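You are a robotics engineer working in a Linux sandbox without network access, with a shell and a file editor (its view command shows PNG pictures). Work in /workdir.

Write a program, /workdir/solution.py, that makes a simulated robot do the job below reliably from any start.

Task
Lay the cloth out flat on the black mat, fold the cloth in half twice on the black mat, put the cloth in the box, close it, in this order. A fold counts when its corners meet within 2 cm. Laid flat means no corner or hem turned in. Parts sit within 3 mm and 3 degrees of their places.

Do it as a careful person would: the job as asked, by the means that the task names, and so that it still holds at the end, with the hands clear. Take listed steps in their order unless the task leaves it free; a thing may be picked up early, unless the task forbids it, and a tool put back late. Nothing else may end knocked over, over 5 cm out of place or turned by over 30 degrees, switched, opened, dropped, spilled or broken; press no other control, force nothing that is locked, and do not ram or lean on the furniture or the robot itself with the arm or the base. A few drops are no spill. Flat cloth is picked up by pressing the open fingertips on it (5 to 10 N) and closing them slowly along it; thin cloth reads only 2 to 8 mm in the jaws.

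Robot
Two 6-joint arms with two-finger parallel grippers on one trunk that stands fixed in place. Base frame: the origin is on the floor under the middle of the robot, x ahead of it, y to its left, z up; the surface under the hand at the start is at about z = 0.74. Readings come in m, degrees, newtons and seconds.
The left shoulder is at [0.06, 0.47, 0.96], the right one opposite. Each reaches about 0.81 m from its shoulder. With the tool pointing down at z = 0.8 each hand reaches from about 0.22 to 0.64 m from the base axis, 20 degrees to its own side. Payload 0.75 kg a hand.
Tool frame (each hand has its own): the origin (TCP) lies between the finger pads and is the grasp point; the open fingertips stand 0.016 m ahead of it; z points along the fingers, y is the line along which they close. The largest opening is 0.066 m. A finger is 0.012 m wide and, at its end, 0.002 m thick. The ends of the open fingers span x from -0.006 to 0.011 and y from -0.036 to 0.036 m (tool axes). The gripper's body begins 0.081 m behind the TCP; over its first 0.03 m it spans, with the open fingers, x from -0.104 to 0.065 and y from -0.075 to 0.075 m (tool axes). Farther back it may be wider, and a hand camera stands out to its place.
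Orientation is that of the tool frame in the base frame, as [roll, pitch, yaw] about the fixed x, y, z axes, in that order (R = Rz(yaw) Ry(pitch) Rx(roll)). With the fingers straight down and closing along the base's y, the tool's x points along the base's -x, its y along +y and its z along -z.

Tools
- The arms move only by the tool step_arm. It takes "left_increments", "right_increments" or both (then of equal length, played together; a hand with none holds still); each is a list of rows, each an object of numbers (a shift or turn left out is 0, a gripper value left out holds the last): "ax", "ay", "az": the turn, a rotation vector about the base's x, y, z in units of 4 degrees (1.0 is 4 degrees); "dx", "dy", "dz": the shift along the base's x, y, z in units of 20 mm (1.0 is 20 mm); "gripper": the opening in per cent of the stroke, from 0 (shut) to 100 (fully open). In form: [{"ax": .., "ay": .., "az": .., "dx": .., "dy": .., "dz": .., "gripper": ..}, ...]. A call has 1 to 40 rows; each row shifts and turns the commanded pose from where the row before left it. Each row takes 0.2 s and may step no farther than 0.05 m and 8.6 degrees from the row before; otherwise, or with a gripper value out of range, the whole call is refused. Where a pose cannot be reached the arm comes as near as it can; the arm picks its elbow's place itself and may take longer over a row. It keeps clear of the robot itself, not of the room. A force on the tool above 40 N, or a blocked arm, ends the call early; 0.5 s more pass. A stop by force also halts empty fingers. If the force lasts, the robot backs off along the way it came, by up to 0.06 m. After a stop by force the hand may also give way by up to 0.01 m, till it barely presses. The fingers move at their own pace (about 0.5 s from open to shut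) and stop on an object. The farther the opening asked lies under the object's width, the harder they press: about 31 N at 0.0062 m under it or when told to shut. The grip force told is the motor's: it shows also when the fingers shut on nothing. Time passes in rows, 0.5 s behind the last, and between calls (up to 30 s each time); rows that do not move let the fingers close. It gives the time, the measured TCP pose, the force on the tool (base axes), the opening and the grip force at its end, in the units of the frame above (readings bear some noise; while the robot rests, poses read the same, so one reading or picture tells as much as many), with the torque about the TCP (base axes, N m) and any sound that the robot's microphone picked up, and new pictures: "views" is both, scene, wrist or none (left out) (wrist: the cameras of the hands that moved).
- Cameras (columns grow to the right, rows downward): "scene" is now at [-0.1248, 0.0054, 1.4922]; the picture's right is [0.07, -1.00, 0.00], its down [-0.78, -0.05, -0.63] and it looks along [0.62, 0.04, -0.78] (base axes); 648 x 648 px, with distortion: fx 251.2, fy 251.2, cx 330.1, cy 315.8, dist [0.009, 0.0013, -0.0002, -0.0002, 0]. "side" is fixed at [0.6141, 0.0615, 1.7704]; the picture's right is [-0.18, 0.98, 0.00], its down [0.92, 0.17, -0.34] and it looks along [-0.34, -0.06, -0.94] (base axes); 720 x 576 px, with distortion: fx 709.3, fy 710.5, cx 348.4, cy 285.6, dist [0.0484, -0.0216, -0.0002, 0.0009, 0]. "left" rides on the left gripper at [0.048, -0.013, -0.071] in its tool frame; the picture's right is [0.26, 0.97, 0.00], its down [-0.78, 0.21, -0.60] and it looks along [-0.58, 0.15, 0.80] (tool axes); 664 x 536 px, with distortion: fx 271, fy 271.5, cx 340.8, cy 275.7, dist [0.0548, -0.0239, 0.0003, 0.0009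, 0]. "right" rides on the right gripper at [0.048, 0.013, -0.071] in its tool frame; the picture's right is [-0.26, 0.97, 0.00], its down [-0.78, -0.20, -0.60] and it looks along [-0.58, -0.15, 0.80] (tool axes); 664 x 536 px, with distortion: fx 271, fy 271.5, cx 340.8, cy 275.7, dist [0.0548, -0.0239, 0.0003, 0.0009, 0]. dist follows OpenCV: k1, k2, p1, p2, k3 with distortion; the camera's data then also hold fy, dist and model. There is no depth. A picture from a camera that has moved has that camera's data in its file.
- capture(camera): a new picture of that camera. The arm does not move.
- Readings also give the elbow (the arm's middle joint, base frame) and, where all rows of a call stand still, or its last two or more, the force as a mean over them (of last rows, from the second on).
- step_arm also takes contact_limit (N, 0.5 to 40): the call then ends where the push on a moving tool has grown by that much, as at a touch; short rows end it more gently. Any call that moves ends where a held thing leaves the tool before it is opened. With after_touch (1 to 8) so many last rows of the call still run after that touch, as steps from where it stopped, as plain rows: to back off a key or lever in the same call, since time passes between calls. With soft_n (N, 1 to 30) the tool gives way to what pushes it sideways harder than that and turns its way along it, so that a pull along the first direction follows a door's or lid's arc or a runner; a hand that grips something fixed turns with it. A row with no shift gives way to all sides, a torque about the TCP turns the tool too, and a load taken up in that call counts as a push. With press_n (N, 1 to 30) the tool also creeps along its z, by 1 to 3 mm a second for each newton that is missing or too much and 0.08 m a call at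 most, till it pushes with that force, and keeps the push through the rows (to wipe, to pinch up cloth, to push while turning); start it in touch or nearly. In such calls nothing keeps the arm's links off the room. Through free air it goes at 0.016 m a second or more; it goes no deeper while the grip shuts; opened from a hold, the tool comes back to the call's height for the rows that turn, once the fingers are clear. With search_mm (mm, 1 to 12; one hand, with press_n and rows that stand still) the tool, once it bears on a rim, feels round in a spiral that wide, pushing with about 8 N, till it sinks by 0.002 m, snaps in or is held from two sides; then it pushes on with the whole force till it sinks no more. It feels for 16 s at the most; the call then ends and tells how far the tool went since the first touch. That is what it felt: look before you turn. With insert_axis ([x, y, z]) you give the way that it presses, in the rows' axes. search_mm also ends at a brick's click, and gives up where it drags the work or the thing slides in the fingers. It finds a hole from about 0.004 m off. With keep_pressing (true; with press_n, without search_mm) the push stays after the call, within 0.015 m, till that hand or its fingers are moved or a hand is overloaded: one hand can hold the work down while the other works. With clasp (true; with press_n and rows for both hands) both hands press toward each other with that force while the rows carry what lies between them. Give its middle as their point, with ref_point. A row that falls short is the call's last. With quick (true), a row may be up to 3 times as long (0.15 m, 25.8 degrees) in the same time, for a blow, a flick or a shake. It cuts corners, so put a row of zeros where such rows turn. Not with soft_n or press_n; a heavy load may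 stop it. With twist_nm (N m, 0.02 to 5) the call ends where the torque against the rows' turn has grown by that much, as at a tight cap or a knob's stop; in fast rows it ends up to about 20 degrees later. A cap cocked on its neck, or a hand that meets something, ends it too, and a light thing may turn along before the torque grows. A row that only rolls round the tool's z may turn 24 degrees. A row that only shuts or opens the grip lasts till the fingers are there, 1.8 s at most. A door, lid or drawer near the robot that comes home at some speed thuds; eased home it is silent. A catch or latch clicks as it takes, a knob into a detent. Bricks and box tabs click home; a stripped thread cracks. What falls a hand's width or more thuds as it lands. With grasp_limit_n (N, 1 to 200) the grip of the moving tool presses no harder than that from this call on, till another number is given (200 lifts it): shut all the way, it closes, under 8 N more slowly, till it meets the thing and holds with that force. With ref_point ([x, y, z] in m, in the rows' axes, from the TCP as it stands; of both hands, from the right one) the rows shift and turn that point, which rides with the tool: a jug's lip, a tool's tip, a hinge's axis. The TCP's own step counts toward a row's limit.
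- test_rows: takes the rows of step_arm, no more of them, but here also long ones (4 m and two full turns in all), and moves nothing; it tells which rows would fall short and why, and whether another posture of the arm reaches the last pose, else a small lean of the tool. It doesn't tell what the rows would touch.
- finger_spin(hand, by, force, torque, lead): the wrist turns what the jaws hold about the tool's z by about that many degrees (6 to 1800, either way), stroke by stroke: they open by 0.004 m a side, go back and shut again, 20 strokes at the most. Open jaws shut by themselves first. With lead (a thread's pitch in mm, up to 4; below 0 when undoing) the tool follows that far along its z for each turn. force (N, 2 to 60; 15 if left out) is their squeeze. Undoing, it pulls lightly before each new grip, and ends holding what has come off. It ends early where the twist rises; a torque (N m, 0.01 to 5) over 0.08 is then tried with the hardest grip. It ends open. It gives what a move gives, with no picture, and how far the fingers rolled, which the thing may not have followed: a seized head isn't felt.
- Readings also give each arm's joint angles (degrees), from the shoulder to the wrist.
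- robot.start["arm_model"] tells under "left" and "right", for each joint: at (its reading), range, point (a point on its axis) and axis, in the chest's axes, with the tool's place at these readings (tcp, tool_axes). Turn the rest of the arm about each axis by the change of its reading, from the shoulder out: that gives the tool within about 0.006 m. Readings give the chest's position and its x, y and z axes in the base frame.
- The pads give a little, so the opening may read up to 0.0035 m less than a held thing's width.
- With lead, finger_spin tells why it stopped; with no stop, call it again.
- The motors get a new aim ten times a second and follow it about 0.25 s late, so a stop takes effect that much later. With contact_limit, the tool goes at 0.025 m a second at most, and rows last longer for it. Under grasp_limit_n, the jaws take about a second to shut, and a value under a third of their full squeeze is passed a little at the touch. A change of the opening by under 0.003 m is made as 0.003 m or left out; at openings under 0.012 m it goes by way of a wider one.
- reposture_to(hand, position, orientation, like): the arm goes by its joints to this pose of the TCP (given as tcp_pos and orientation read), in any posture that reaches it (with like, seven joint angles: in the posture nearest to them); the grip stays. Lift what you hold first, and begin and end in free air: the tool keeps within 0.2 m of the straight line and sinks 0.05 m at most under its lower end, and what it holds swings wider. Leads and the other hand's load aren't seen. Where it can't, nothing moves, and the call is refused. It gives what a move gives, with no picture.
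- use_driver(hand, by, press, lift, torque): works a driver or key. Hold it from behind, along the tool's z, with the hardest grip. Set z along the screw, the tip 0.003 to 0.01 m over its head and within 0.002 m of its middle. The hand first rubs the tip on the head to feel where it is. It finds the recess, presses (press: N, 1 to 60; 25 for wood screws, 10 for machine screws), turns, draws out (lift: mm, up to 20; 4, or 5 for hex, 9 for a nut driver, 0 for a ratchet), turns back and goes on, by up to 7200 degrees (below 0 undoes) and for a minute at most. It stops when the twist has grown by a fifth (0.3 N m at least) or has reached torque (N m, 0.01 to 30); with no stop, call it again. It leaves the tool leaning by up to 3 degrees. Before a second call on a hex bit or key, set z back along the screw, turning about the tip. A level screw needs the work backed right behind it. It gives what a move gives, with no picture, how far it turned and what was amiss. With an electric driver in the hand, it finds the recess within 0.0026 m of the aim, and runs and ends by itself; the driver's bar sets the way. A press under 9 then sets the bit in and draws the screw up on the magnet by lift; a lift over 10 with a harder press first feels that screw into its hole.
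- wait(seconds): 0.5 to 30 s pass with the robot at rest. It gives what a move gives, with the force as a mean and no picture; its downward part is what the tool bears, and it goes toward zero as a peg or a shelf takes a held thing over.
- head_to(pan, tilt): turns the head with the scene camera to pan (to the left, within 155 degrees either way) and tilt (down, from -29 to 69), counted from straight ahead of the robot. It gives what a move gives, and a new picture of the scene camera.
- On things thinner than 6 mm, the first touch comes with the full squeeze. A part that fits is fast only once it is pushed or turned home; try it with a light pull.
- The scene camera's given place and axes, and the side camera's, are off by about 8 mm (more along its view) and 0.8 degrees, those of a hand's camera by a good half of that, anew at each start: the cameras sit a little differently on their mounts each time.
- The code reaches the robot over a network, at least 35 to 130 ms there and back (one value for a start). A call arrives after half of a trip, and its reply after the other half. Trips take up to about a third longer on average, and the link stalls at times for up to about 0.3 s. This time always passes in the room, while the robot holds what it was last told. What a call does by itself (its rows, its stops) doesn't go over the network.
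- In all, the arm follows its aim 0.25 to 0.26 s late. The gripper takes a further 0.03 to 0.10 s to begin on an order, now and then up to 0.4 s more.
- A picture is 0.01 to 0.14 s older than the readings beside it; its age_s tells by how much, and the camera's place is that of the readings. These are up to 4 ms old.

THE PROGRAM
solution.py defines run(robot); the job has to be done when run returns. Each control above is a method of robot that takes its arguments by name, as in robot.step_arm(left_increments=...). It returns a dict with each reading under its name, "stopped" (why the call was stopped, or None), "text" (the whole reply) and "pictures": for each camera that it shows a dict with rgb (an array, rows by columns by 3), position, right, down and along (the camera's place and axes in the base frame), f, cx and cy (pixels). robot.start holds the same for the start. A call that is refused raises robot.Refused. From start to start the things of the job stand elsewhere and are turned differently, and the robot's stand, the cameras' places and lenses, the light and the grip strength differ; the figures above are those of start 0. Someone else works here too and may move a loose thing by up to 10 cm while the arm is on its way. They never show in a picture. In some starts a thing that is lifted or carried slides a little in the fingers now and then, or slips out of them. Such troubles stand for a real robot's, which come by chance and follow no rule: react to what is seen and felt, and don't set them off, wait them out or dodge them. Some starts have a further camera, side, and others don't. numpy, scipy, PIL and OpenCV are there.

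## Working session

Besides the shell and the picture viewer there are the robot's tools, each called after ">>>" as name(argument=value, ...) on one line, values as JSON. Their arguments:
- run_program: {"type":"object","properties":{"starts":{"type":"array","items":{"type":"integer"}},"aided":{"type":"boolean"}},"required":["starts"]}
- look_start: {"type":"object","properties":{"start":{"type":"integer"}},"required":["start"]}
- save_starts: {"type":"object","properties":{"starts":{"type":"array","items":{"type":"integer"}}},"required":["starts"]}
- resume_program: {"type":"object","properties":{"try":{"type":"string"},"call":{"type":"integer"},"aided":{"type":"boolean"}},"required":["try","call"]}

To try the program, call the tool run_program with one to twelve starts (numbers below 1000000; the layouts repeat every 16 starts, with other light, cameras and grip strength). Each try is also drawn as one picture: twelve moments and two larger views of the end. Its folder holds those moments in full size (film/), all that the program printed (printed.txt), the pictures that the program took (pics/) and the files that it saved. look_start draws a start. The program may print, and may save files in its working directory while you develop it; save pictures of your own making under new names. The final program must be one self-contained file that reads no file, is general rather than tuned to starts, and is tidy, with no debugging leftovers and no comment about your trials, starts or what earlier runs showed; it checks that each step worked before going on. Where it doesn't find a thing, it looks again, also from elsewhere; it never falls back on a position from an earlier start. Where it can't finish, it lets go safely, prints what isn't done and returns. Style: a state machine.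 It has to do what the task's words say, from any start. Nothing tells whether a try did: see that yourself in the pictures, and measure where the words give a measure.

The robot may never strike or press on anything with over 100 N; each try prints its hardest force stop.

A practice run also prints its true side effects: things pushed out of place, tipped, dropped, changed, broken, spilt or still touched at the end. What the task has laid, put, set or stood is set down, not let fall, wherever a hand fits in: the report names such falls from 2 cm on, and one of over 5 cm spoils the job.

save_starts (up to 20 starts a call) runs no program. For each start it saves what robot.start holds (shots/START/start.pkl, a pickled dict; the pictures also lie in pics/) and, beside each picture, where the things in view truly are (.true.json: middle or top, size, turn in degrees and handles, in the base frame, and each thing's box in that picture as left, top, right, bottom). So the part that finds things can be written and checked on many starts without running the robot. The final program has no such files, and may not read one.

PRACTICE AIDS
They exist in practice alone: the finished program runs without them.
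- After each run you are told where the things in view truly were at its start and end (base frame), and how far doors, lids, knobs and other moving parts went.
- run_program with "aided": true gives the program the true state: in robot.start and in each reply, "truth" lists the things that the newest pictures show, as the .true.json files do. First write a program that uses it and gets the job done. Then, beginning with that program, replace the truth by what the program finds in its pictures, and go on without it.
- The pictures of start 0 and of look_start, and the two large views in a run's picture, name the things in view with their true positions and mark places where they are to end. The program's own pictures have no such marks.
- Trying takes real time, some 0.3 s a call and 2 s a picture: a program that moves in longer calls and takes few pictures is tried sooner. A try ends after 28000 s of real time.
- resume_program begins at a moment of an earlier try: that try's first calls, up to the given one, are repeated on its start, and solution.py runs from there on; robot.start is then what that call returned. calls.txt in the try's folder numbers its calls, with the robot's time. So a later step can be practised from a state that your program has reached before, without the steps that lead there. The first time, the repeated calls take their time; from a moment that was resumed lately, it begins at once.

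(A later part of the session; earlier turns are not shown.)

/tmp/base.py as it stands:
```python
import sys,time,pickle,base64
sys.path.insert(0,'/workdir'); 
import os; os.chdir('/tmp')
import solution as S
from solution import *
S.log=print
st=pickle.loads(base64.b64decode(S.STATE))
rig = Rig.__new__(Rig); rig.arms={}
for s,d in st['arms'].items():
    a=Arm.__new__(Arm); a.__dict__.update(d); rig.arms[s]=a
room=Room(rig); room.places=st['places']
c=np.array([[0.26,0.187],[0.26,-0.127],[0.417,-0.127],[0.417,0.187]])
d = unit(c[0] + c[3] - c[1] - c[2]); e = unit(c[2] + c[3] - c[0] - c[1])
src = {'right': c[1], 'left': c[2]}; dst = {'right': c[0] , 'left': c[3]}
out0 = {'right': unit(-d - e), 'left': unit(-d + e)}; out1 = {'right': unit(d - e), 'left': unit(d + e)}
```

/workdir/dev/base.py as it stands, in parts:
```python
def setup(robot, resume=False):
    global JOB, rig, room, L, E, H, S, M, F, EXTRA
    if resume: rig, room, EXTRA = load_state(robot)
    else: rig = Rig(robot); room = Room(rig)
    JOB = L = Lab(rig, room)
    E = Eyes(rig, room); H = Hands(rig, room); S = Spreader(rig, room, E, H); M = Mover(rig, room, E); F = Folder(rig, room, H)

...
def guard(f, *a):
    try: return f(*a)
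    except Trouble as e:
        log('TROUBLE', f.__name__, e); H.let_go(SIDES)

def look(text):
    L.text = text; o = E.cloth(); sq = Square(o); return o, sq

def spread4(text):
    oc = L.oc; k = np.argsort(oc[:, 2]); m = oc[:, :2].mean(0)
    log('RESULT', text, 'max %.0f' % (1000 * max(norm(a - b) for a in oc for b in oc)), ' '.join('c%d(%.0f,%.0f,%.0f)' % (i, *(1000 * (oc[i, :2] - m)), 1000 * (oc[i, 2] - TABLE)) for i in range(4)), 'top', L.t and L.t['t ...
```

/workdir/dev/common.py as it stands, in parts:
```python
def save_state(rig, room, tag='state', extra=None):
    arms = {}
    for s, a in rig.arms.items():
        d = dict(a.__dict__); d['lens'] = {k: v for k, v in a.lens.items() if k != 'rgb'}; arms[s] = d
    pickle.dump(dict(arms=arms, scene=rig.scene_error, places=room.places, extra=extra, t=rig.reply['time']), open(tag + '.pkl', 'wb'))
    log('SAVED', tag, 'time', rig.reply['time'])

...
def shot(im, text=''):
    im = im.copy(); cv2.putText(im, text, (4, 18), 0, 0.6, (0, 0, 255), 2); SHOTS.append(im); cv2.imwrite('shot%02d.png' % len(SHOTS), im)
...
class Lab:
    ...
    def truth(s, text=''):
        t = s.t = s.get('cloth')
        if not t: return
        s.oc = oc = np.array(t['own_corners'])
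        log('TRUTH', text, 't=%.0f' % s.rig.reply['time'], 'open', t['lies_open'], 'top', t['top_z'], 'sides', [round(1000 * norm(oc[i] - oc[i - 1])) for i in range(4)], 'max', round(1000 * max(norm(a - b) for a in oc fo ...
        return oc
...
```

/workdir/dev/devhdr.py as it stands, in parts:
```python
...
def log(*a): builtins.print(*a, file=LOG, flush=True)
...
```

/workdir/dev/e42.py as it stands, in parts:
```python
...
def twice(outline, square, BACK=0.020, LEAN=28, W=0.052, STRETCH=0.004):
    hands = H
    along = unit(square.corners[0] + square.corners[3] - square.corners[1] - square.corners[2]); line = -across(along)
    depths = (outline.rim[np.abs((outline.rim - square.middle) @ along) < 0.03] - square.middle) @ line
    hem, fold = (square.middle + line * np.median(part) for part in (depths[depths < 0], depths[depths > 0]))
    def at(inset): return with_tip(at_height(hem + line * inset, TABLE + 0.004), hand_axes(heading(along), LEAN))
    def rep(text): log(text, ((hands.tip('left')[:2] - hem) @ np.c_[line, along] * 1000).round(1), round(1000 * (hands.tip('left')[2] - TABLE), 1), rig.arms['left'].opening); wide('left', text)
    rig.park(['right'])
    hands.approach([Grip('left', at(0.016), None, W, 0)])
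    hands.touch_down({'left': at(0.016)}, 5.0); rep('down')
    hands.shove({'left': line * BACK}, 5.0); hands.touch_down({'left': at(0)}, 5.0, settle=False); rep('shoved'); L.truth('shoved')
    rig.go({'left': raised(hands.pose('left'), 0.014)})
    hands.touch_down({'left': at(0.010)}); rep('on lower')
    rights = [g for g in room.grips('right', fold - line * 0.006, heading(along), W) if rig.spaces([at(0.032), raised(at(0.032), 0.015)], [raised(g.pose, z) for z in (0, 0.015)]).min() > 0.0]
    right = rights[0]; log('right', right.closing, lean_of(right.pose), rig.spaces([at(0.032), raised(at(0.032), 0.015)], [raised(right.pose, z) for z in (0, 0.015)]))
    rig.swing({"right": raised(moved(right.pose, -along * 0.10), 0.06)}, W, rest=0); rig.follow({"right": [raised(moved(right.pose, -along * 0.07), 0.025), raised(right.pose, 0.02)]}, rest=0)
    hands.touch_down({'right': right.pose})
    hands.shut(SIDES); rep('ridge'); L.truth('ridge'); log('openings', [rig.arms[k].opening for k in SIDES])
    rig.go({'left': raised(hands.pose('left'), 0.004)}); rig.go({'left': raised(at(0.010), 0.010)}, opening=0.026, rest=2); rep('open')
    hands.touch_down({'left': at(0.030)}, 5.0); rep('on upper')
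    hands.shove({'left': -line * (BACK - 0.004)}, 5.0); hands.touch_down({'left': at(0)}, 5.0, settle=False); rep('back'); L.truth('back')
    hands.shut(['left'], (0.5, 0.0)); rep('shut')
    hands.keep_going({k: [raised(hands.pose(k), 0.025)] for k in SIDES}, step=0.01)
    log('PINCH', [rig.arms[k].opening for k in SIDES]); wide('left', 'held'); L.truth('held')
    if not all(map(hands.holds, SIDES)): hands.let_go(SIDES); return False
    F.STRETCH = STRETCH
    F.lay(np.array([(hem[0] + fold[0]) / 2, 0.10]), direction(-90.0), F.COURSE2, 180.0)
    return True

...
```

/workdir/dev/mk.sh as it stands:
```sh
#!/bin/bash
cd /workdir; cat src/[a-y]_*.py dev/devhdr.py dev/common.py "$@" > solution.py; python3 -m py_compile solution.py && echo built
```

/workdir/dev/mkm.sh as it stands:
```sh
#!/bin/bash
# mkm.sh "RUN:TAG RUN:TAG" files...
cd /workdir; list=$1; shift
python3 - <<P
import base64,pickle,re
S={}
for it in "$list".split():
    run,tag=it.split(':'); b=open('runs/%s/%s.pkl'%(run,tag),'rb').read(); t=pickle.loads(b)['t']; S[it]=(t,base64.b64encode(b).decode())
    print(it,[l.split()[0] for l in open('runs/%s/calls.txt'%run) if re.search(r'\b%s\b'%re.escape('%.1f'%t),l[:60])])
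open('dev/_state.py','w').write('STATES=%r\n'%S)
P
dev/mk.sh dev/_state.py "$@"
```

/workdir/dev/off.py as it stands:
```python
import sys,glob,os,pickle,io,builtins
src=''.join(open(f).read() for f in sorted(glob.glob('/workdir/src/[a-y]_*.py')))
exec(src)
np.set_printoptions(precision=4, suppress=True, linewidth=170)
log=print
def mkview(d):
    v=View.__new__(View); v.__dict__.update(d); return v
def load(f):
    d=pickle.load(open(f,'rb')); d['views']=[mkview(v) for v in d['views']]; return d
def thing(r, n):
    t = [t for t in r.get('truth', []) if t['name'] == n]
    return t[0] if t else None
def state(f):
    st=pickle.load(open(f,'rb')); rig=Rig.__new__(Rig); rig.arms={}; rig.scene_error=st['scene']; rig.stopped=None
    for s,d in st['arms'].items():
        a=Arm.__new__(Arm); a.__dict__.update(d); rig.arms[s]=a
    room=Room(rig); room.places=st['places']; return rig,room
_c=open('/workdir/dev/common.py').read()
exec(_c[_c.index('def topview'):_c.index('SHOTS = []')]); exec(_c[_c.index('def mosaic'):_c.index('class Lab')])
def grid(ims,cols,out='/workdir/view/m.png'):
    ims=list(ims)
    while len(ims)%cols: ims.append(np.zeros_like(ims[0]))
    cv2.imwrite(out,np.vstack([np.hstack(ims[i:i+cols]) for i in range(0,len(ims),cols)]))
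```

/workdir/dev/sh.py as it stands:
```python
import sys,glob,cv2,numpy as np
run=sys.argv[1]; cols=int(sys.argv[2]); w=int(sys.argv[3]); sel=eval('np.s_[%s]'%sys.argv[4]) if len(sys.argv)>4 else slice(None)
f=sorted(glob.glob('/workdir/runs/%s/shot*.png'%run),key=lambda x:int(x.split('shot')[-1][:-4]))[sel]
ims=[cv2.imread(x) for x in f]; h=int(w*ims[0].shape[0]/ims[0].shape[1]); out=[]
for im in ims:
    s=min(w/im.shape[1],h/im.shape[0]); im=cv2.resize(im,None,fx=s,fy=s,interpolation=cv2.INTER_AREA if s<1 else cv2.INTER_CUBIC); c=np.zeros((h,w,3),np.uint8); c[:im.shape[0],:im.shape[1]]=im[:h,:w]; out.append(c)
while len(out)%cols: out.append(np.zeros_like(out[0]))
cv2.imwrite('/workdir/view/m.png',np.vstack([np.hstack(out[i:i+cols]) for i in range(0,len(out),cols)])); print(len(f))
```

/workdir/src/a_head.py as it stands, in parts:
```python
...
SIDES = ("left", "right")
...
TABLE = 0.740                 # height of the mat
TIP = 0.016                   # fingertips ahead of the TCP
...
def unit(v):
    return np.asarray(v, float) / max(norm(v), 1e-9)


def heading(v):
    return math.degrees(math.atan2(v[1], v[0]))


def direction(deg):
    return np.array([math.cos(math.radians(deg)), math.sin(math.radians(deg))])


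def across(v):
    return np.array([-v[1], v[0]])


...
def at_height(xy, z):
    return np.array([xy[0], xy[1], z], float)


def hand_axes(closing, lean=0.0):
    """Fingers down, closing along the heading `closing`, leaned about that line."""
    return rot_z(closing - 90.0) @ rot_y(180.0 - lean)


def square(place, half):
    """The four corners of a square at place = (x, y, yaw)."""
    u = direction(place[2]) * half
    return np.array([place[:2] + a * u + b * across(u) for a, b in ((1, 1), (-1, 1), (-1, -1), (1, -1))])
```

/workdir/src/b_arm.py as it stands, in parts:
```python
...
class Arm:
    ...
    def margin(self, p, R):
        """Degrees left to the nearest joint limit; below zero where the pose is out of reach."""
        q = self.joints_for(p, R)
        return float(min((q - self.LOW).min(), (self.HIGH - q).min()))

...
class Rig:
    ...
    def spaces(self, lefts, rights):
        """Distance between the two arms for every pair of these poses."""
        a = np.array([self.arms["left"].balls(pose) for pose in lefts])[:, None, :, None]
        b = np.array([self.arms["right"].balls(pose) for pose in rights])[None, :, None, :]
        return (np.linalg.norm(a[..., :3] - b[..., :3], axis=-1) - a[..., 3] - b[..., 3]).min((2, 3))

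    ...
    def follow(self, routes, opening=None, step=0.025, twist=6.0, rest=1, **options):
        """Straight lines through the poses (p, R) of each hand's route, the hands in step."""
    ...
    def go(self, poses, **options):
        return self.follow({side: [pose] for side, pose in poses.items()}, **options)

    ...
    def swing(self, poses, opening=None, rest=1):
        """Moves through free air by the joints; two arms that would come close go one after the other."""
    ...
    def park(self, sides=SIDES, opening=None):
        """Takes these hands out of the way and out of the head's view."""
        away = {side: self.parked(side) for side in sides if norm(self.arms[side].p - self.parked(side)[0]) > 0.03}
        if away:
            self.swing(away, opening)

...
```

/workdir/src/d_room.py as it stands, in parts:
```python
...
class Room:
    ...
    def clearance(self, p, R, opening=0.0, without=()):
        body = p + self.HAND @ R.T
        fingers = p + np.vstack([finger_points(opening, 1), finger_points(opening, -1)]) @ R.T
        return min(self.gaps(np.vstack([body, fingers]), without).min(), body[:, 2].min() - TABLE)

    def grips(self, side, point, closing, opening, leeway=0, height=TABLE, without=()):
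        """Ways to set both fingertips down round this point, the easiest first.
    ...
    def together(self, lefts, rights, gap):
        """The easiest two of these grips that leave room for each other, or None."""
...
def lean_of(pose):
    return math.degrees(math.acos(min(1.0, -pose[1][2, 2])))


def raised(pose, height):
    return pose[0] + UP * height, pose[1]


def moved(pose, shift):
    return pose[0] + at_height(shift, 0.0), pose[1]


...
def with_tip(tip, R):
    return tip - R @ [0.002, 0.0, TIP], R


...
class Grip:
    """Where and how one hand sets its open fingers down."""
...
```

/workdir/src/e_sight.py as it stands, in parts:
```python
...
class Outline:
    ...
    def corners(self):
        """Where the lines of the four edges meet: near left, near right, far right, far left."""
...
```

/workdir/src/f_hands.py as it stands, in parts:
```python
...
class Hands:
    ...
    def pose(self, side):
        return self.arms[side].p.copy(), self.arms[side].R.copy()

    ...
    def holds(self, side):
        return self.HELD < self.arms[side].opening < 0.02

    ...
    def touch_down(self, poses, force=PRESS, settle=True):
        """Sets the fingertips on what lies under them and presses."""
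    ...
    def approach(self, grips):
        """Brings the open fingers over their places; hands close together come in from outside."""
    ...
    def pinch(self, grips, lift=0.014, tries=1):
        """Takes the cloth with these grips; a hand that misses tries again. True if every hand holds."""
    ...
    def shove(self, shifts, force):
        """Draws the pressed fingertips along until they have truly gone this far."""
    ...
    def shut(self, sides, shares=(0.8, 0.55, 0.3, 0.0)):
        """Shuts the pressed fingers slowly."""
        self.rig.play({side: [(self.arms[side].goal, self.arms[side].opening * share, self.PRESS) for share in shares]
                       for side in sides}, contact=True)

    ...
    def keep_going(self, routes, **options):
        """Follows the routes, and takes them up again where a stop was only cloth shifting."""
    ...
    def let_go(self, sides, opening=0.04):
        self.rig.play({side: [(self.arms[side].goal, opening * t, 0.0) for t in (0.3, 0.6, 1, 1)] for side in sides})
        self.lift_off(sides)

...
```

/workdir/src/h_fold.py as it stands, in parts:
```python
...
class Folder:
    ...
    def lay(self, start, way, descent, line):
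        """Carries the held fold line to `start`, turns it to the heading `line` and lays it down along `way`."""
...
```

View /workdir/view/m.png

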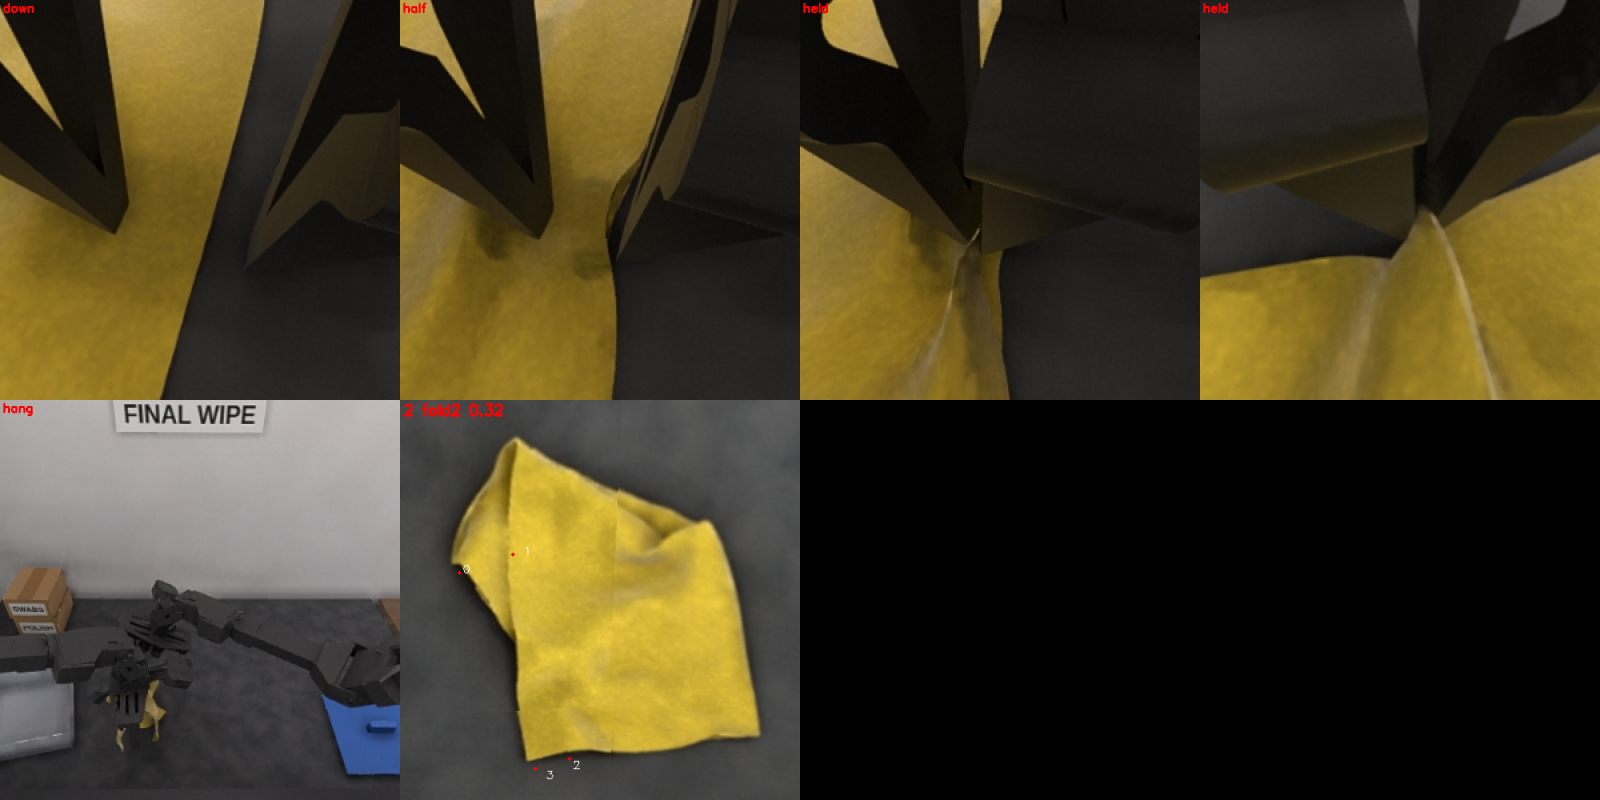

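```bash
cd /workdir; for d in runs/059_*; do echo "== $d"; grep -E "fold1|fold2|herded|GRIPS2|SECOND|TRUTH held|stowed" $d/log.txt | grep -v SAVED | sed 's/TRUTH //' | cut -c1-250; done
```

```text
== runs/059_start0
look 12 fold1 t=513 open 0.49 top 0.754 sides [315, 9, 309, 6] max 318 [[0.303, -0.177, 0.743], [0.304, -0.168, 0.744], [0.305, 0.141, 0.742], [0.31, 0.138, 0.741]]
SECOND 0.052
GRIPS2 [(88, 12), (88, 6)]
held t=568 open 0.46 top 0.791 sides [276, 36, 255, 10] max 276 [[0.308, -0.157, 0.743], [0.336, -0.135, 0.745], [0.307, 0.118, 0.743], [0.297, 0.119, 0.741]]
look 13 fold2 t=595 open 0.28 top 0.781 sides [19, 62, 62, 27] max 81 [[0.314, 0.063, 0.741], [0.372, 0.042, 0.743], [0.32, 0.075, 0.741], [0.295, 0.066, 0.741]]
look 14 herded t=622 open 0.27 top 0.781 sides [16, 61, 64, 15] max 76 [[0.314, 0.061, 0.749], [0.372, 0.043, 0.744], [0.313, 0.068, 0.75], [0.299, 0.064, 0.745]]
stowed t=668 open 0.22 top 0.807 sides [21, 126, 144, 12] max 144 [[0.346, 0.441, 0.746], [0.412, 0.334, 0.745], [0.336, 0.456, 0.752], [0.328, 0.451, 0.745]]
== runs/059_start1
== runs/059_start10
look 9 fold1 t=396 open 0.51 top 0.758 sides [24, 309, 22, 313] max 321 [[0.293, 0.138, 0.746], [0.288, -0.171, 0.751], [0.305, -0.183, 0.743], [0.314, 0.13, 0.753]]
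SECOND 0.052
GRIPS2 [(-91, 0), (89, 6)]
held t=443 open 0.45 top 0.784 sides [42, 274, 35, 265] max 278 [[0.285, 0.121, 0.746], [0.281, -0.153, 0.751], [0.315, -0.155, 0.743], [0.325, 0.11, 0.751]]
look 10 fold2 t=466 open 0.27 top 0.772 sides [55, 45, 27, 38] max 71 [[0.273, 0.053, 0.747], [0.315, 0.038, 0.745], [0.337, 0.023, 0.741], [0.327, 0.058, 0.753]]
look 11 herded t=491 open 0.26 top 0.772 sides [48, 38, 28, 39] max 64 [[0.281, 0.054, 0.747], [0.315, 0.037, 0.75], [0.337, 0.023, 0.741], [0.328, 0.058, 0.755]]
stowed t=547 open 0.32 top 0.821 sides [211, 259, 134, 148] max 354 [[0.342, 0.457, 0.753], [0.499, 0.252, 0.773], [0.467, 0.126, 0.741], [0.411, 0.259, 0.772]]
== runs/059_start12
== runs/059_start13
look 8 fold1 t=381 open 0.51 top 0.755 sides [7, 314, 5, 312] max 316 [[0.292, 0.131, 0.741], [0.296, -0.183, 0.741], [0.291, -0.185, 0.742], [0.286, 0.127, 0.742]]
SECOND 0.036
GRIPS2 [(90, 12), (90, 6)]
== runs/059_start24
look 7 fold1 t=341 open 0.49 top 0.774 sides [315, 7, 311, 7] max 317 [[0.295, -0.18, 0.741], [0.293, -0.175, 0.745], [0.301, 0.136, 0.758], [0.304, 0.135, 0.752]]
SECOND 0.036
GRIPS2 [(86, 12), (86, 0)]
== runs/059_start3
look 6 fold1 t=344 open 0.51 top 0.761 sides [313, 24, 315, 16] max 317 [[0.292, -0.183, 0.745], [0.315, -0.186, 0.741], [0.304, 0.129, 0.741], [0.299, 0.13, 0.756]]
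SECOND 0.052
GRIPS2 [(89, 12), (89, 6)]
== runs/059_start4
look 9 fold1 t=371 open 0.48 top 0.78 sides [313, 23, 300, 5] max 314 [[0.291, -0.175, 0.741], [0.309, -0.161, 0.745], [0.302, 0.139, 0.741], [0.297, 0.138, 0.741]]
SECOND 0.036
GRIPS2 [(84, 12), (84, 0)]
== runs/059_start5
look 9 fold1 t=449 open 0.51 top 0.759 sides [31, 296, 41, 306] max 329 [[0.309, 0.142, 0.746], [0.315, -0.154, 0.742], [0.29, -0.186, 0.748], [0.288, 0.12, 0.751]]
SECOND 0.036
GRIPS2 [(-90, 0), (90, 0)]
held t=516 open 0.5 top 0.786 sides [37, 262, 50, 264] max 293 [[0.295, 0.113, 0.746], [0.329, -0.147, 0.744], [0.292, -0.18, 0.746], [0.274, 0.083, 0.754]]
look 10 fold2 t=539 open 0.28 top 0.775 sides [66, 59, 80, 51] max 85 [[0.327, 0.075, 0.748], [0.351, 0.021, 0.744], [0.301, 0.082, 0.754], [0.269, 0.043, 0.75]]
look 11 herded t=563 open 0.28 top 0.775 sides [66, 60, 80, 48] max 85 [[0.327, 0.076, 0.749], [0.351, 0.021, 0.744], [0.299, 0.081, 0.753], [0.269, 0.044, 0.749]]
stowed t=610 open 0.43 top 0.826 sides [158, 204, 165, 189] max 322 [[0.517, 0.342, 0.747], [0.494, 0.14, 0.762], [0.38, 0.259, 0.752], [0.399, 0.447, 0.747]]
== runs/059_start6
== runs/059_start7
look 11 fold1 t=438 open 0.5 top 0.76 sides [311, 21, 305, 36] max 315 [[0.295, -0.174, 0.741], [0.313, -0.179, 0.75], [0.279, 0.124, 0.744], [0.313, 0.136, 0.741]]
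SECOND 0.036
GRIPS2 [(91, 12), (91, 6)]
== runs/059_start9
look 11 fold1 t=454 open 0.49 top 0.763 sides [312, 24, 314, 32] max 331 [[0.31, 0.15, 0.745], [0.294, 0.132, 0.741], [0.319, -0.181, 0.742], [0.293, -0.162, 0.741]]
SECOND 0.052
GRIPS2 [(87, 12), (87, 6)]
held t=499 open 0.44 top 0.785 sides [272, 25, 259, 46] max 283 [[0.296, 0.124, 0.746], [0.301, 0.1, 0.743], [0.331, -0.157, 0.743], [0.286, -0.148, 0.741]]
look 12 fold2 t=522 open 0.26 top 0.779 sides [29, 34, 24, 52] max 58 [[0.307, 0.062, 0.746], [0.341, 0.06, 0.743], [0.365, 0.062, 0.741], [0.321, 0.037, 0.752]]
look 13 herded t=547 open 0.26 top 0.779 sides [29, 37, 23, 49] max 59 [[0.306, 0.06, 0.747], [0.343, 0.059, 0.745], [0.365, 0.062, 0.741], [0.324, 0.038, 0.754]]
stowed t=594 open 0.3 top 0.811 sides [183, 261, 110, 194] max 363 [[0.378, 0.465, 0.748], [0.429, 0.211, 0.781], [0.442, 0.108, 0.744], [0.359, 0.283, 0.756]]
```

```bash
cd /workdir; sed -n '/def twice/,/return True/p' old/src_v4/h_fold.py; cat dev/sh4.py; C=6 H=0.16 python3 dev/sh4.py 300 'fold1|fold2' 059
```

```text
    def twice(self, outline, square):
        """Folds the strip across the middle of its hems, which are near, and of its folded edge.

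        A pinch takes only the upper layer, so one hand draws that back for the other to take the hem under it.
        """
        rig, room, hands = self.rig, self.room, self.hands
        along = unit(square.corners[0] + square.corners[3] - square.corners[1] - square.corners[2])
        line = -across(along)
        depths = (outline.rim[np.abs((outline.rim - square.middle) @ along) < 0.025] - square.middle) @ line
        hem, fold = (square.middle + line * np.median(part) for part in (depths[depths < 0], depths[depths > 0]))
        grips = room.together(room.grips("left", hem + line * 0.001, heading(along), self.SECOND),
                              room.grips("right", fold - line * 0.003, heading(along), self.SECOND), 0.014)
        if not grips:
            raise Trouble("the folded cloth is out of reach")
        left, right = grips
        log('GRIPS2', [(round(g.closing), round(lean_of(g.pose))) for g in grips])  #dev
        rig.park(["left"])
        pressing = {"right": moved(right.pose, -line * (self.RETREAT + 0.008))}
        hands.approach([Grip("right", pressing["right"], None, right.opening, 0.0)])
        hands.touch_down(pressing, 5.0)
        hands.drag(pressing, {"right": line * self.RETREAT}, 5.0)
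        JOB.truth('retreat')  #dev
        rig.swing({"left": raised(moved(left.pose, along * 0.04 - line * 0.02), 0.10)}, left.opening, rest=0)
        rig.go({"left": raised(left.pose, 0.03)}, rest=0)
        JOB.close_up('left', 'hem')  #dev
        held = hands.pinch([left], lift=0.006, tries=3)
        hands.keep_going({"right": [raised(hands.pose("right"), 0.014), raised(right.pose, 0.016)]}, step=0.008, rest=0)
        if not (held and hands.pinch([right], tries=3)):
            hands.let_go(SIDES)
            return False
        JOB.truth('held')  #dev
        self.lay(np.array([(hem[0] + fold[0]) / 2, 0.10]), direction(-90.0), self.TRAVEL, 180.0)
        return True
"""sh4.py W PATTERN RUNPREFIX... : mosaics of the snaps whose text matches, one row per start"""
import sys,re
sys.path.insert(0,'/workdir/dev')
exec(open('/workdir/dev/off.py').read())
W=int(sys.argv[1]); pat=sys.argv[2]; rows=[]
for r in sys.argv[3:]:
    for d in sorted(glob.glob('/workdir/runs/%s*'%r),key=lambda d:int(d.split('start')[1])):
        I=[]
        for f in sorted(glob.glob(d+'/snap*.pkl')):
            s=load(f)
            if not re.search(pat,s['text']) or not s['truth'] or len(s['views'])<2: continue
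            oc=np.array(s['truth']['own_corners']); c=np.array(s['truth']['centre'][:2])
            im,px=mosaic(s['views'],c,float(os.environ.get('H',0.2)),W)
            for i,p in enumerate(oc): cv2.circle(im,px(p),2,(0,0,255),-1); cv2.putText(im,str(i),(px(p)[0]+4+9*(i%2),px(p)[1]+12*(i//2)),0,0.45,(255,255,255),1)
            cv2.putText(im,d.split('start')[1]+' '+f[-6:-4]+' '+s['text'],(3,14),0,0.5,(255,255,255),1); I.append(im)
        rows+=I
grid(rows,int(os.environ.get('C',5))); print(len(rows))
13
```

View /workdir/view/m.png

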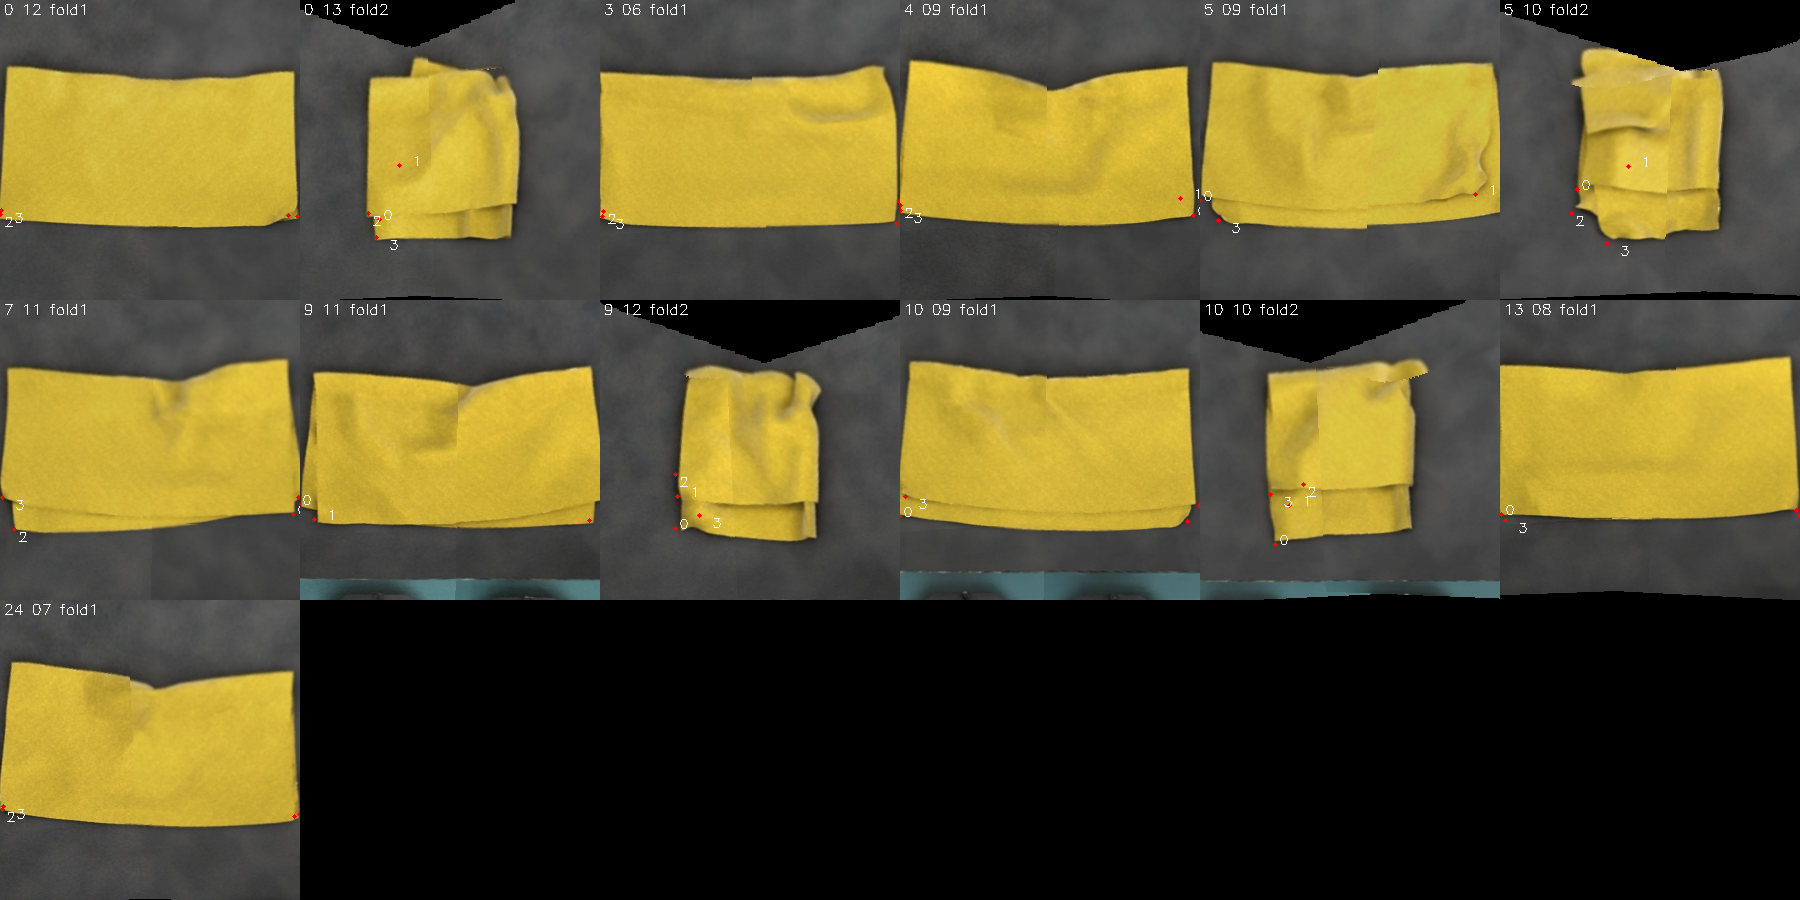

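```bash
cd /workdir; ls runs/037_start7 runs/046_start7 runs/036_start7 runs/047_start7| tr '\n' ' '; python3 - <<'E'
import cv2,glob,numpy as np
rows=[]
for r in ('036','037','046','047'):
    fs=sorted(glob.glob('/workdir/runs/%s_start7/shot*.png'%r))[-5:]
    ims=[cv2.resize(cv2.imread(f),(360,360)) for f in fs]; ims+=[np.zeros((360,360,3),np.uint8)]*(5-len(ims)); rows.append(np.hstack(ims))
cv2.imwrite('/workdir/view/m.png',np.vstack(rows))
E
grep -n "" runs/037_start7/log.txt | cut -c1-200 | head -20
```

```text
runs/036_start7: calls.txt f2.pkl film film.png log.txt pics printed.txt shot01.png shot02.png shot03.png shot04.png shot05.png shot06.png shot07.png shot08.png shot09.png shot10.png snap01.pkl snap02.pkl solution.py  runs/037_start7: calls.txt f2.pkl film film.png log.txt pics printed.txt shot01.png shot02.png shot03.png shot04.png shot05.png shot06.png shot07.png shot08.png snap01.pkl snap02.pkl solution.py  runs/046_start7: calls.txt f1.pkl f2.pkl film film.png log.txt pics printed.txt shot01.png shot02.png shot03.png shot04.png shot05.png shot06.png shot07.png shot08.png snap01.pkl snap02.pkl snap03.pkl solution.py  runs/047_start7: calls.txt f2.pkl film film.png log.txt pics printed.txt shot01.png shot02.png shot03.png shot04.png shot05.png shot06.png snap01.pkl solution.py 1:TRUTH fold1 t=484 open 0.5 top 0.756 [[0.303, 0.069, 0.741], [0.298, 0.065, 0.741], [0.293, -0.25, 0.742], [0.294, -0.246, 0.741]] sides [0.315, 0.006, 0.315, 0.004] max 0.319
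2:TIPS [[0.3, 0.065], [0.295, -0.252], [0.455, -0.248], [0.454, 0.059]]
3:grip 90 18
4:    rub {'right': [5.9, -5.7, -0.4, 0.0175, 8]}
5:    rub {'right': [4.1, -3.5, -2.6, 0.0029, 6]}
6:    rub {'right': [3.7, -1.6, -2.4, 0.0029, 6]}
7:  PINCH {'right': (0.0029, 18)}
8:TRUTH held t=509 open 0.45 top 0.775 [[0.33, 0.049, 0.761], [0.334, 0.052, 0.749], [0.289, -0.239, 0.747], [0.295, -0.246, 0.741]] sides [0.298, 0.013, 0.294, 0.011] max 0.301
9:margins [15, 31, 39, 30, 24, 22, 20] [np.float64(0.09), np.float64(0.15), np.float64(0.155), np.float64(0.146), np.float64(0.112), np.float64(0.073), np.float64(0.058)]
10:TRUTH apex t=513 open 0.3 top 0.871 [[0.32, -0.097, 0.863], [0.32, -0.08, 0.859], [0.29, -0.239, 0.747], [0.295, -0.246, 0.741]] sides [0.194, 0.017, 0.197, 0.01] max 0.205
11:TRUTH above t=516 open 0.24 top 0.806 [[0.315, -0.224, 0.795], [0.312, -0.208, 0.797], [0.29, -0.24, 0.744], [0.294, -0.246, 0.741]] sides [0.062, 0.016, 0.066, 0.008] max 0.07
12:TRUTH over t=518 open 0.24 top 0.788 [[0.316, -0.228, 0.778], [0.31, -0.212, 0.778], [0.291, -0.24, 0.751], [0.294, -0.246, 0.741]] sides [0.047, 0.017, 0.043, 0.012] max 0.053
13:TRUTH open t=520 open 0.25 top 0.789 [[0.318, -0.237, 0.764], [0.305, -0.22, 0.775], [0.29, -0.24, 0.745], [0.294, -0.246, 0.741]] sides [0.034, 0.024, 0.039, 0.008] max 0.044
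14:TRUTH fold2 t=526 open 0.25 top 0.792 [[0.313, -0.244, 0.752], [0.315, -0.255, 0.774], [0.29, -0.24, 0.744], [0.294, -0.246, 0.741]] sides [0.022, 0.025, 0.042, 0.008] max 0.042
15:SAVED f2 time 538.3
```

View /workdir/view/m.png

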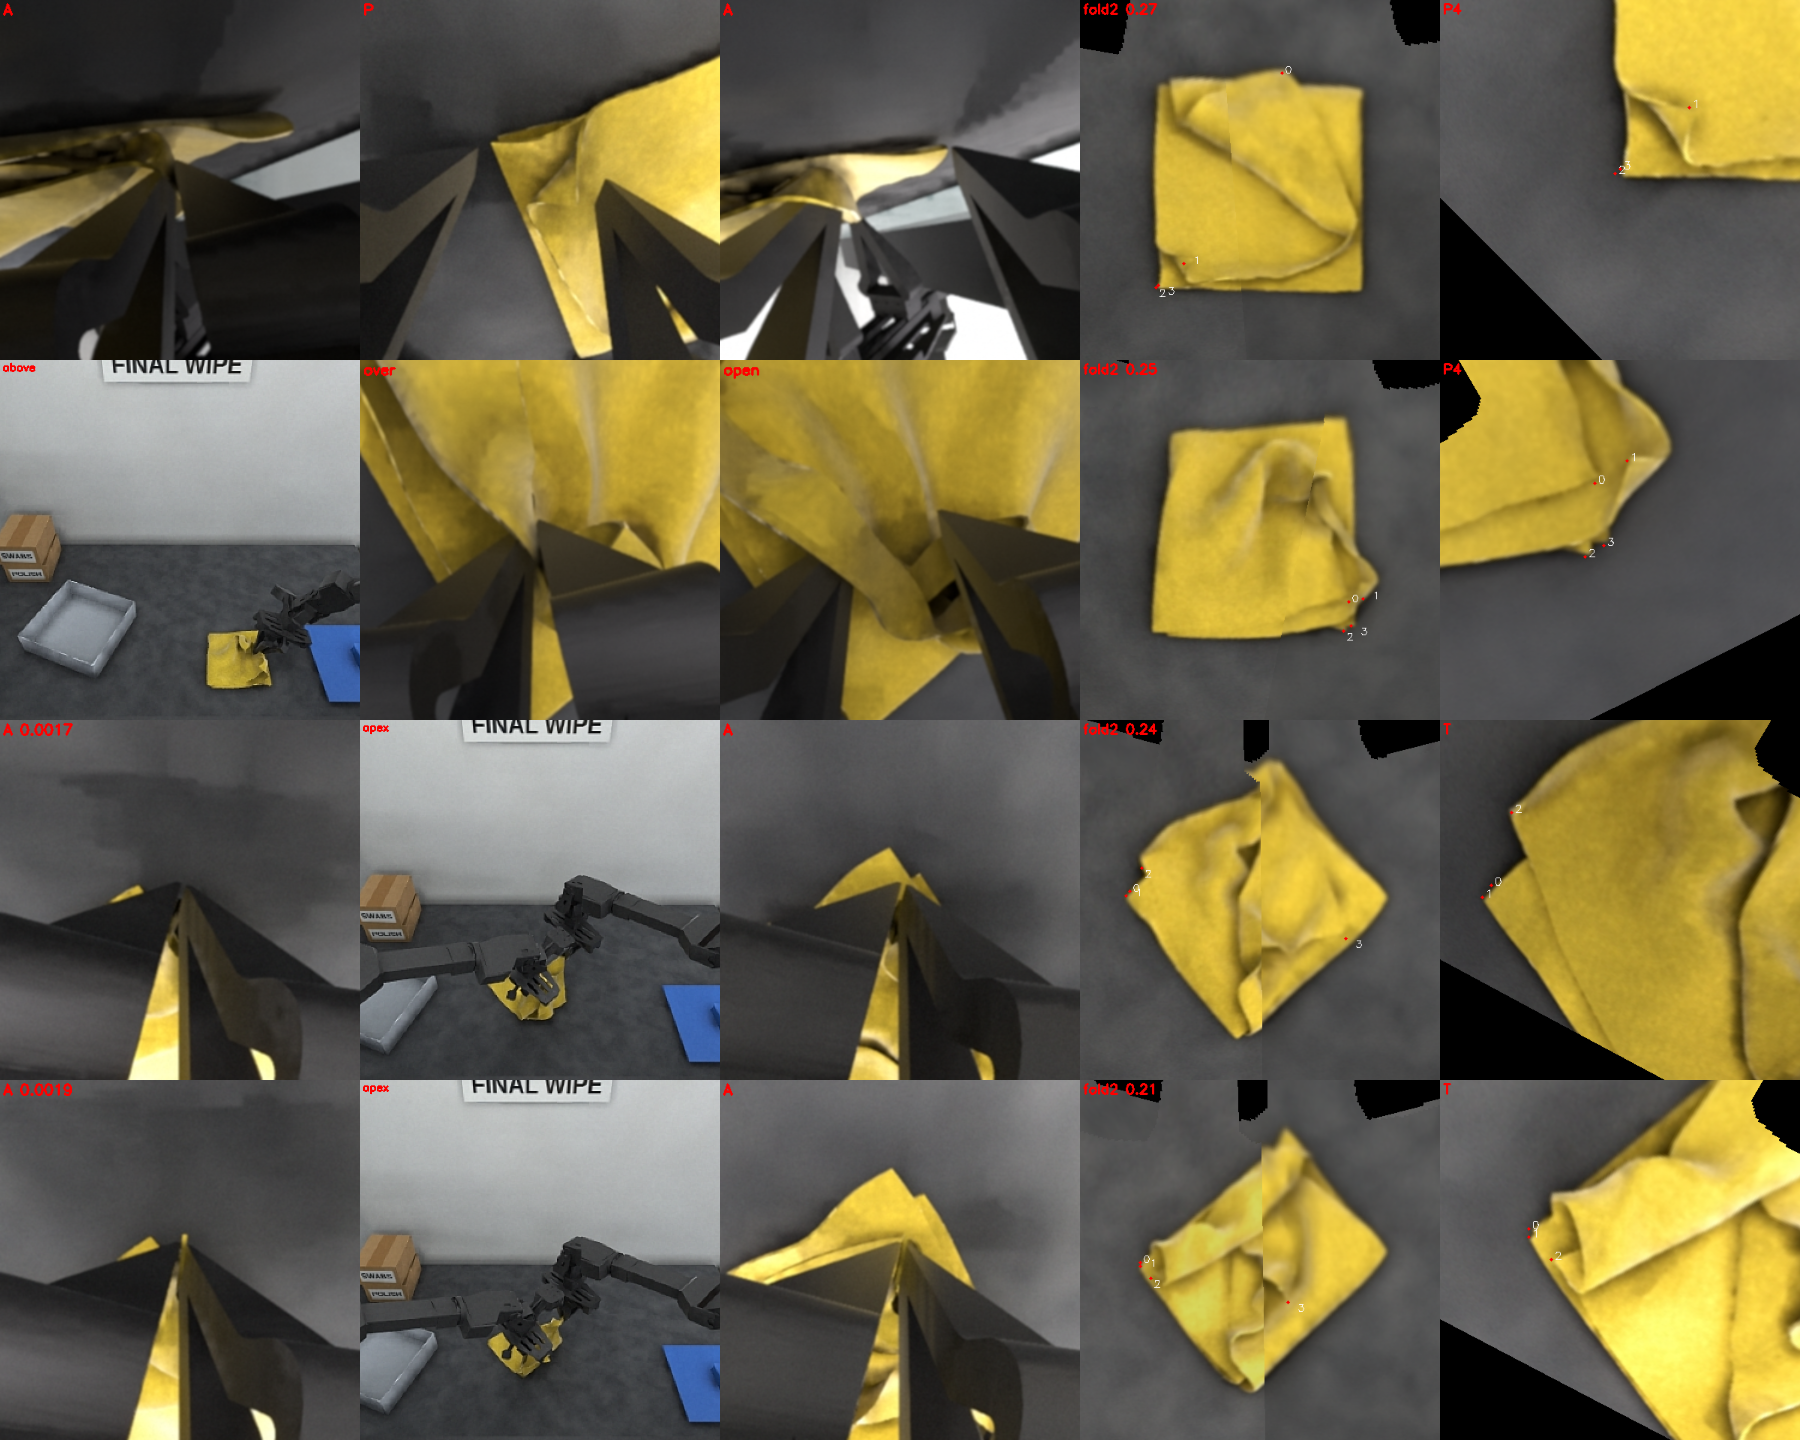

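```bash
cd /workdir; cat > dev/e44.py <<'E'
def wide(side, text):
    v = rig.look(side); shot(v.rgb[100:400, 190:490, ::-1][::-1, ::-1].repeat(2, 0).repeat(2, 1), text)

def twice(outline, square, BACK=0.020, LEAN=18, W=0.052, HEEL=0.004):
    hands = H
    along = unit(square.corners[0] + square.corners[3] - square.corners[1] - square.corners[2]); line = -across(along)
    depths = (outline.rim[np.abs((outline.rim - square.middle) @ along) < 0.03] - square.middle) @ line
    hem, fold = (square.middle + line * np.median(part) for part in (depths[depths < 0], depths[depths > 0]))
    R = hand_axes(heading(along), LEAN); heel = np.array([0.008, 0, TIP])
    def at(inset, side=0.0): return at_height(hem + line * inset + along * side, TABLE + 0.002) - R @ heel, R
    def where():
        p = rig.arms['left'].p + rig.arms['left'].R @ heel
        return np.r_[(p[:2] - hem) @ np.c_[line, along], p[2] - TABLE]
    def rep(text): log(text, (where() * 1000).round(1), rig.arms['left'].opening, rig.arms['left'].force); wide('left', text)
    def touch(inset):
        off = np.zeros(2)
        for _ in range(3):
            hands.touch_down({'left': at(inset - off[0], -off[1])})
            miss = where()[:2] - [inset, 0]
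            if abs(miss[0]) < 0.0012 and abs(miss[1]) < 0.002: break
            log('  miss', miss * 1000); off += 0.7 * miss
            rig.go({'left': raised(hands.pose('left'), 0.012)})
    rig.park(['right'])
    hands.approach([Grip('left', at(0.012), None, W, 0)])
    touch(-0.006); rep('mat'); rig.go({'left': raised(hands.pose('left'), 0.012)})
    hands.touch_down({'left': at(0.012)}); rep('upper')
    hands.touch_down({'left': at(0.012)}, 5.0, settle=False)
    hands.shove({'left': line * BACK}, 5.0); hands.touch_down({'left': at(0)}, 5.0, settle=False); rep('shoved'); L.truth('shoved')
    rig.go({'left': raised(hands.pose('left'), 0.014)})
    touch(HEEL); rep('on lower')
    hands.shut(['left'], (0.8, 0.55)); rep('half'); hands.shut(['left'], (0.5, 0.0)); rep('shut')
    hands.keep_going({'left': [raised(hands.pose('left'), 0.012)]}, step=0.01); rep('held'); L.truth('held')
    if not hands.holds('left'): hands.let_go(['left']); return False
    tip = at_height(hem + line * 0.008, TABLE + 0.012)
    lefts = [Grip('left', with_tip(tip, hand_axes(heading(along), lean)), heading(along), 0, lean * 0.4) for lean in range(LEAN, 46, 3)]
    lefts = [g for g in lefts if rig.arms['left'].margin(*g.pose) > 3 and room.clearance(*g.pose) > 0.008]
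    left, right = room.together(lefts, room.grips('right', fold - line * 0.006, heading(along), W), 0.016)
    log('leans', lean_of(left.pose), lean_of(right.pose), right.closing, rig.spaces([left.pose], [raised(right.pose, z) for z in (0, 0.02)]))
    hands.keep_going({'left': [left.pose]}, step=0.01)
    rig.swing({"right": raised(moved(right.pose, -along * 0.10), 0.06)}, W, rest=0); rig.follow({"right": [raised(moved(right.pose, -along * 0.07), 0.025), raised(right.pose, 0.02)]}, rest=0)
    ok = hands.pinch([right], tries=3)
    log('PINCH', [rig.arms[k].opening for k in SIDES], ((hands.tip('right')[:2] - fold) @ np.c_[line, along] * 1000).round(1)); wide('right', 'held'); L.truth('held')
    if not all(map(hands.holds, SIDES)): hands.let_go(SIDES); return False
    F.lay(np.array([(hem[0] + fold[0]) / 2, 0.10]), direction(-90.0), F.COURSE2, 180.0)
    return True

def run(robot):
    setup(robot, True)
    o, sq = look('fold1')
    if guard(twice, o, sq): o, sq = look('fold2'); spread4('fold2'); save_state(rig, room, 'f2')
E
dev/mkm.sh "059_start13:f1 059_start24:f1 059_start0:f1" dev/base.py dev/e44.py
```

```text
059_start13:f1 ['262', '263']
059_start24:f1 ['217']
059_start0:f1 ['360']
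built
```

>>> resume_program(try="059_start13", call=263, aided=true)

```text
start 13: the program ran to its end; ended at 457 s after 77 calls; force stops 0; side effects: none; picture: runs/071_start13/film.png
truly, at the start (base frame, m): cloth middle [0.499, -0.037, 0.764], its own corners [[0.409, 0.034, 0.741], [0.478, -0.05, 0.741], [0.505, -0.149, 0.741], [0.538, 0.042, 0.741]], 21% lying open; black mat top [0.533, -0.02, 0.74], turned -90.0 degrees; box top [0.517, 0.269, 0.744], turned -167.0 degrees; cloth box middle [0.517, 0.269, 0.77], turned -167.0 degrees; box lid middle [0.633, -0.274, 0.759], turned 101.0 degrees
truly, at the end (base frame, m): cloth middle [0.364, -0.027, 0.742], its own corners [[0.292, 0.131, 0.741], [0.296, -0.184, 0.741], [0.294, -0.182, 0.742], [0.288, 0.122, 0.743]], 50% lying open; black mat top [0.533, -0.02, 0.74], turned -90.0 degrees; box top [0.401, 0.377, 0.744], turned -167.0 degrees; cloth box middle [0.401, 0.377, 0.77], turned -167.0 degrees; box lid middle [0.353, -0.469, 0.759], turned 89.0 degrees
```

```bash
cd /workdir; dev/res 071; python3 dev/sh.py 071_start13 4 400 1:13
```

```text
== runs/071_start13
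SQUARE [312. 163. 304. 158.] skew 3 share 0.508 ragged 7 blunt [ 6. 13.  4.  4.]
  miss [-1.5279  1.305 ]
  miss [-4.3938 -3.5243]
  miss [-5.5188  0.7645]
mat [-10.6  -1.   20.2] 0.0522 [ 3.5 -9.6 -3.1]
upper [13.7 -2.5  4.8] 0.0518 [-0.8 11.1 15.7]
shoved [33.3 -2.4  5. ] 0.0518 [ 0.9 -3.5  3.8]
TRUTH shoved t=428 open 0.5 top 0.759 sides [17, 314, 2, 301] max 315 [[0.292, 0.131, 0.741], [0.296, -0.183, 0.741], [0.295, -0.184, 0.742], [0.283, 0.117, 0.743]]
  miss [-9.6877 -2.7602]
  miss [7.0318 3.802 ]
  miss [-7.292  -0.2172]
on lower [-3.7  0.7 13.2] 0.0522 [ 2.9 -8.7 -3.3]
half [-10.2   5.1   8.5] 0.0289 [ 2.  -5.9 -0.7]
shut [-10.6   5.8   8.8] 0.0 [-0.67  1.68 -1.26]
held [-10.7   6.3  21.8] 0.0 [ 1.7 -9.4 -4. ]
TRUTH held t=453 open 0.5 top 0.757 sides [10, 315, 3, 304] max 315 [[0.292, 0.131, 0.741], [0.296, -0.184, 0.741], [0.294, -0.182, 0.742], [0.288, 0.122, 0.743]]
7
```

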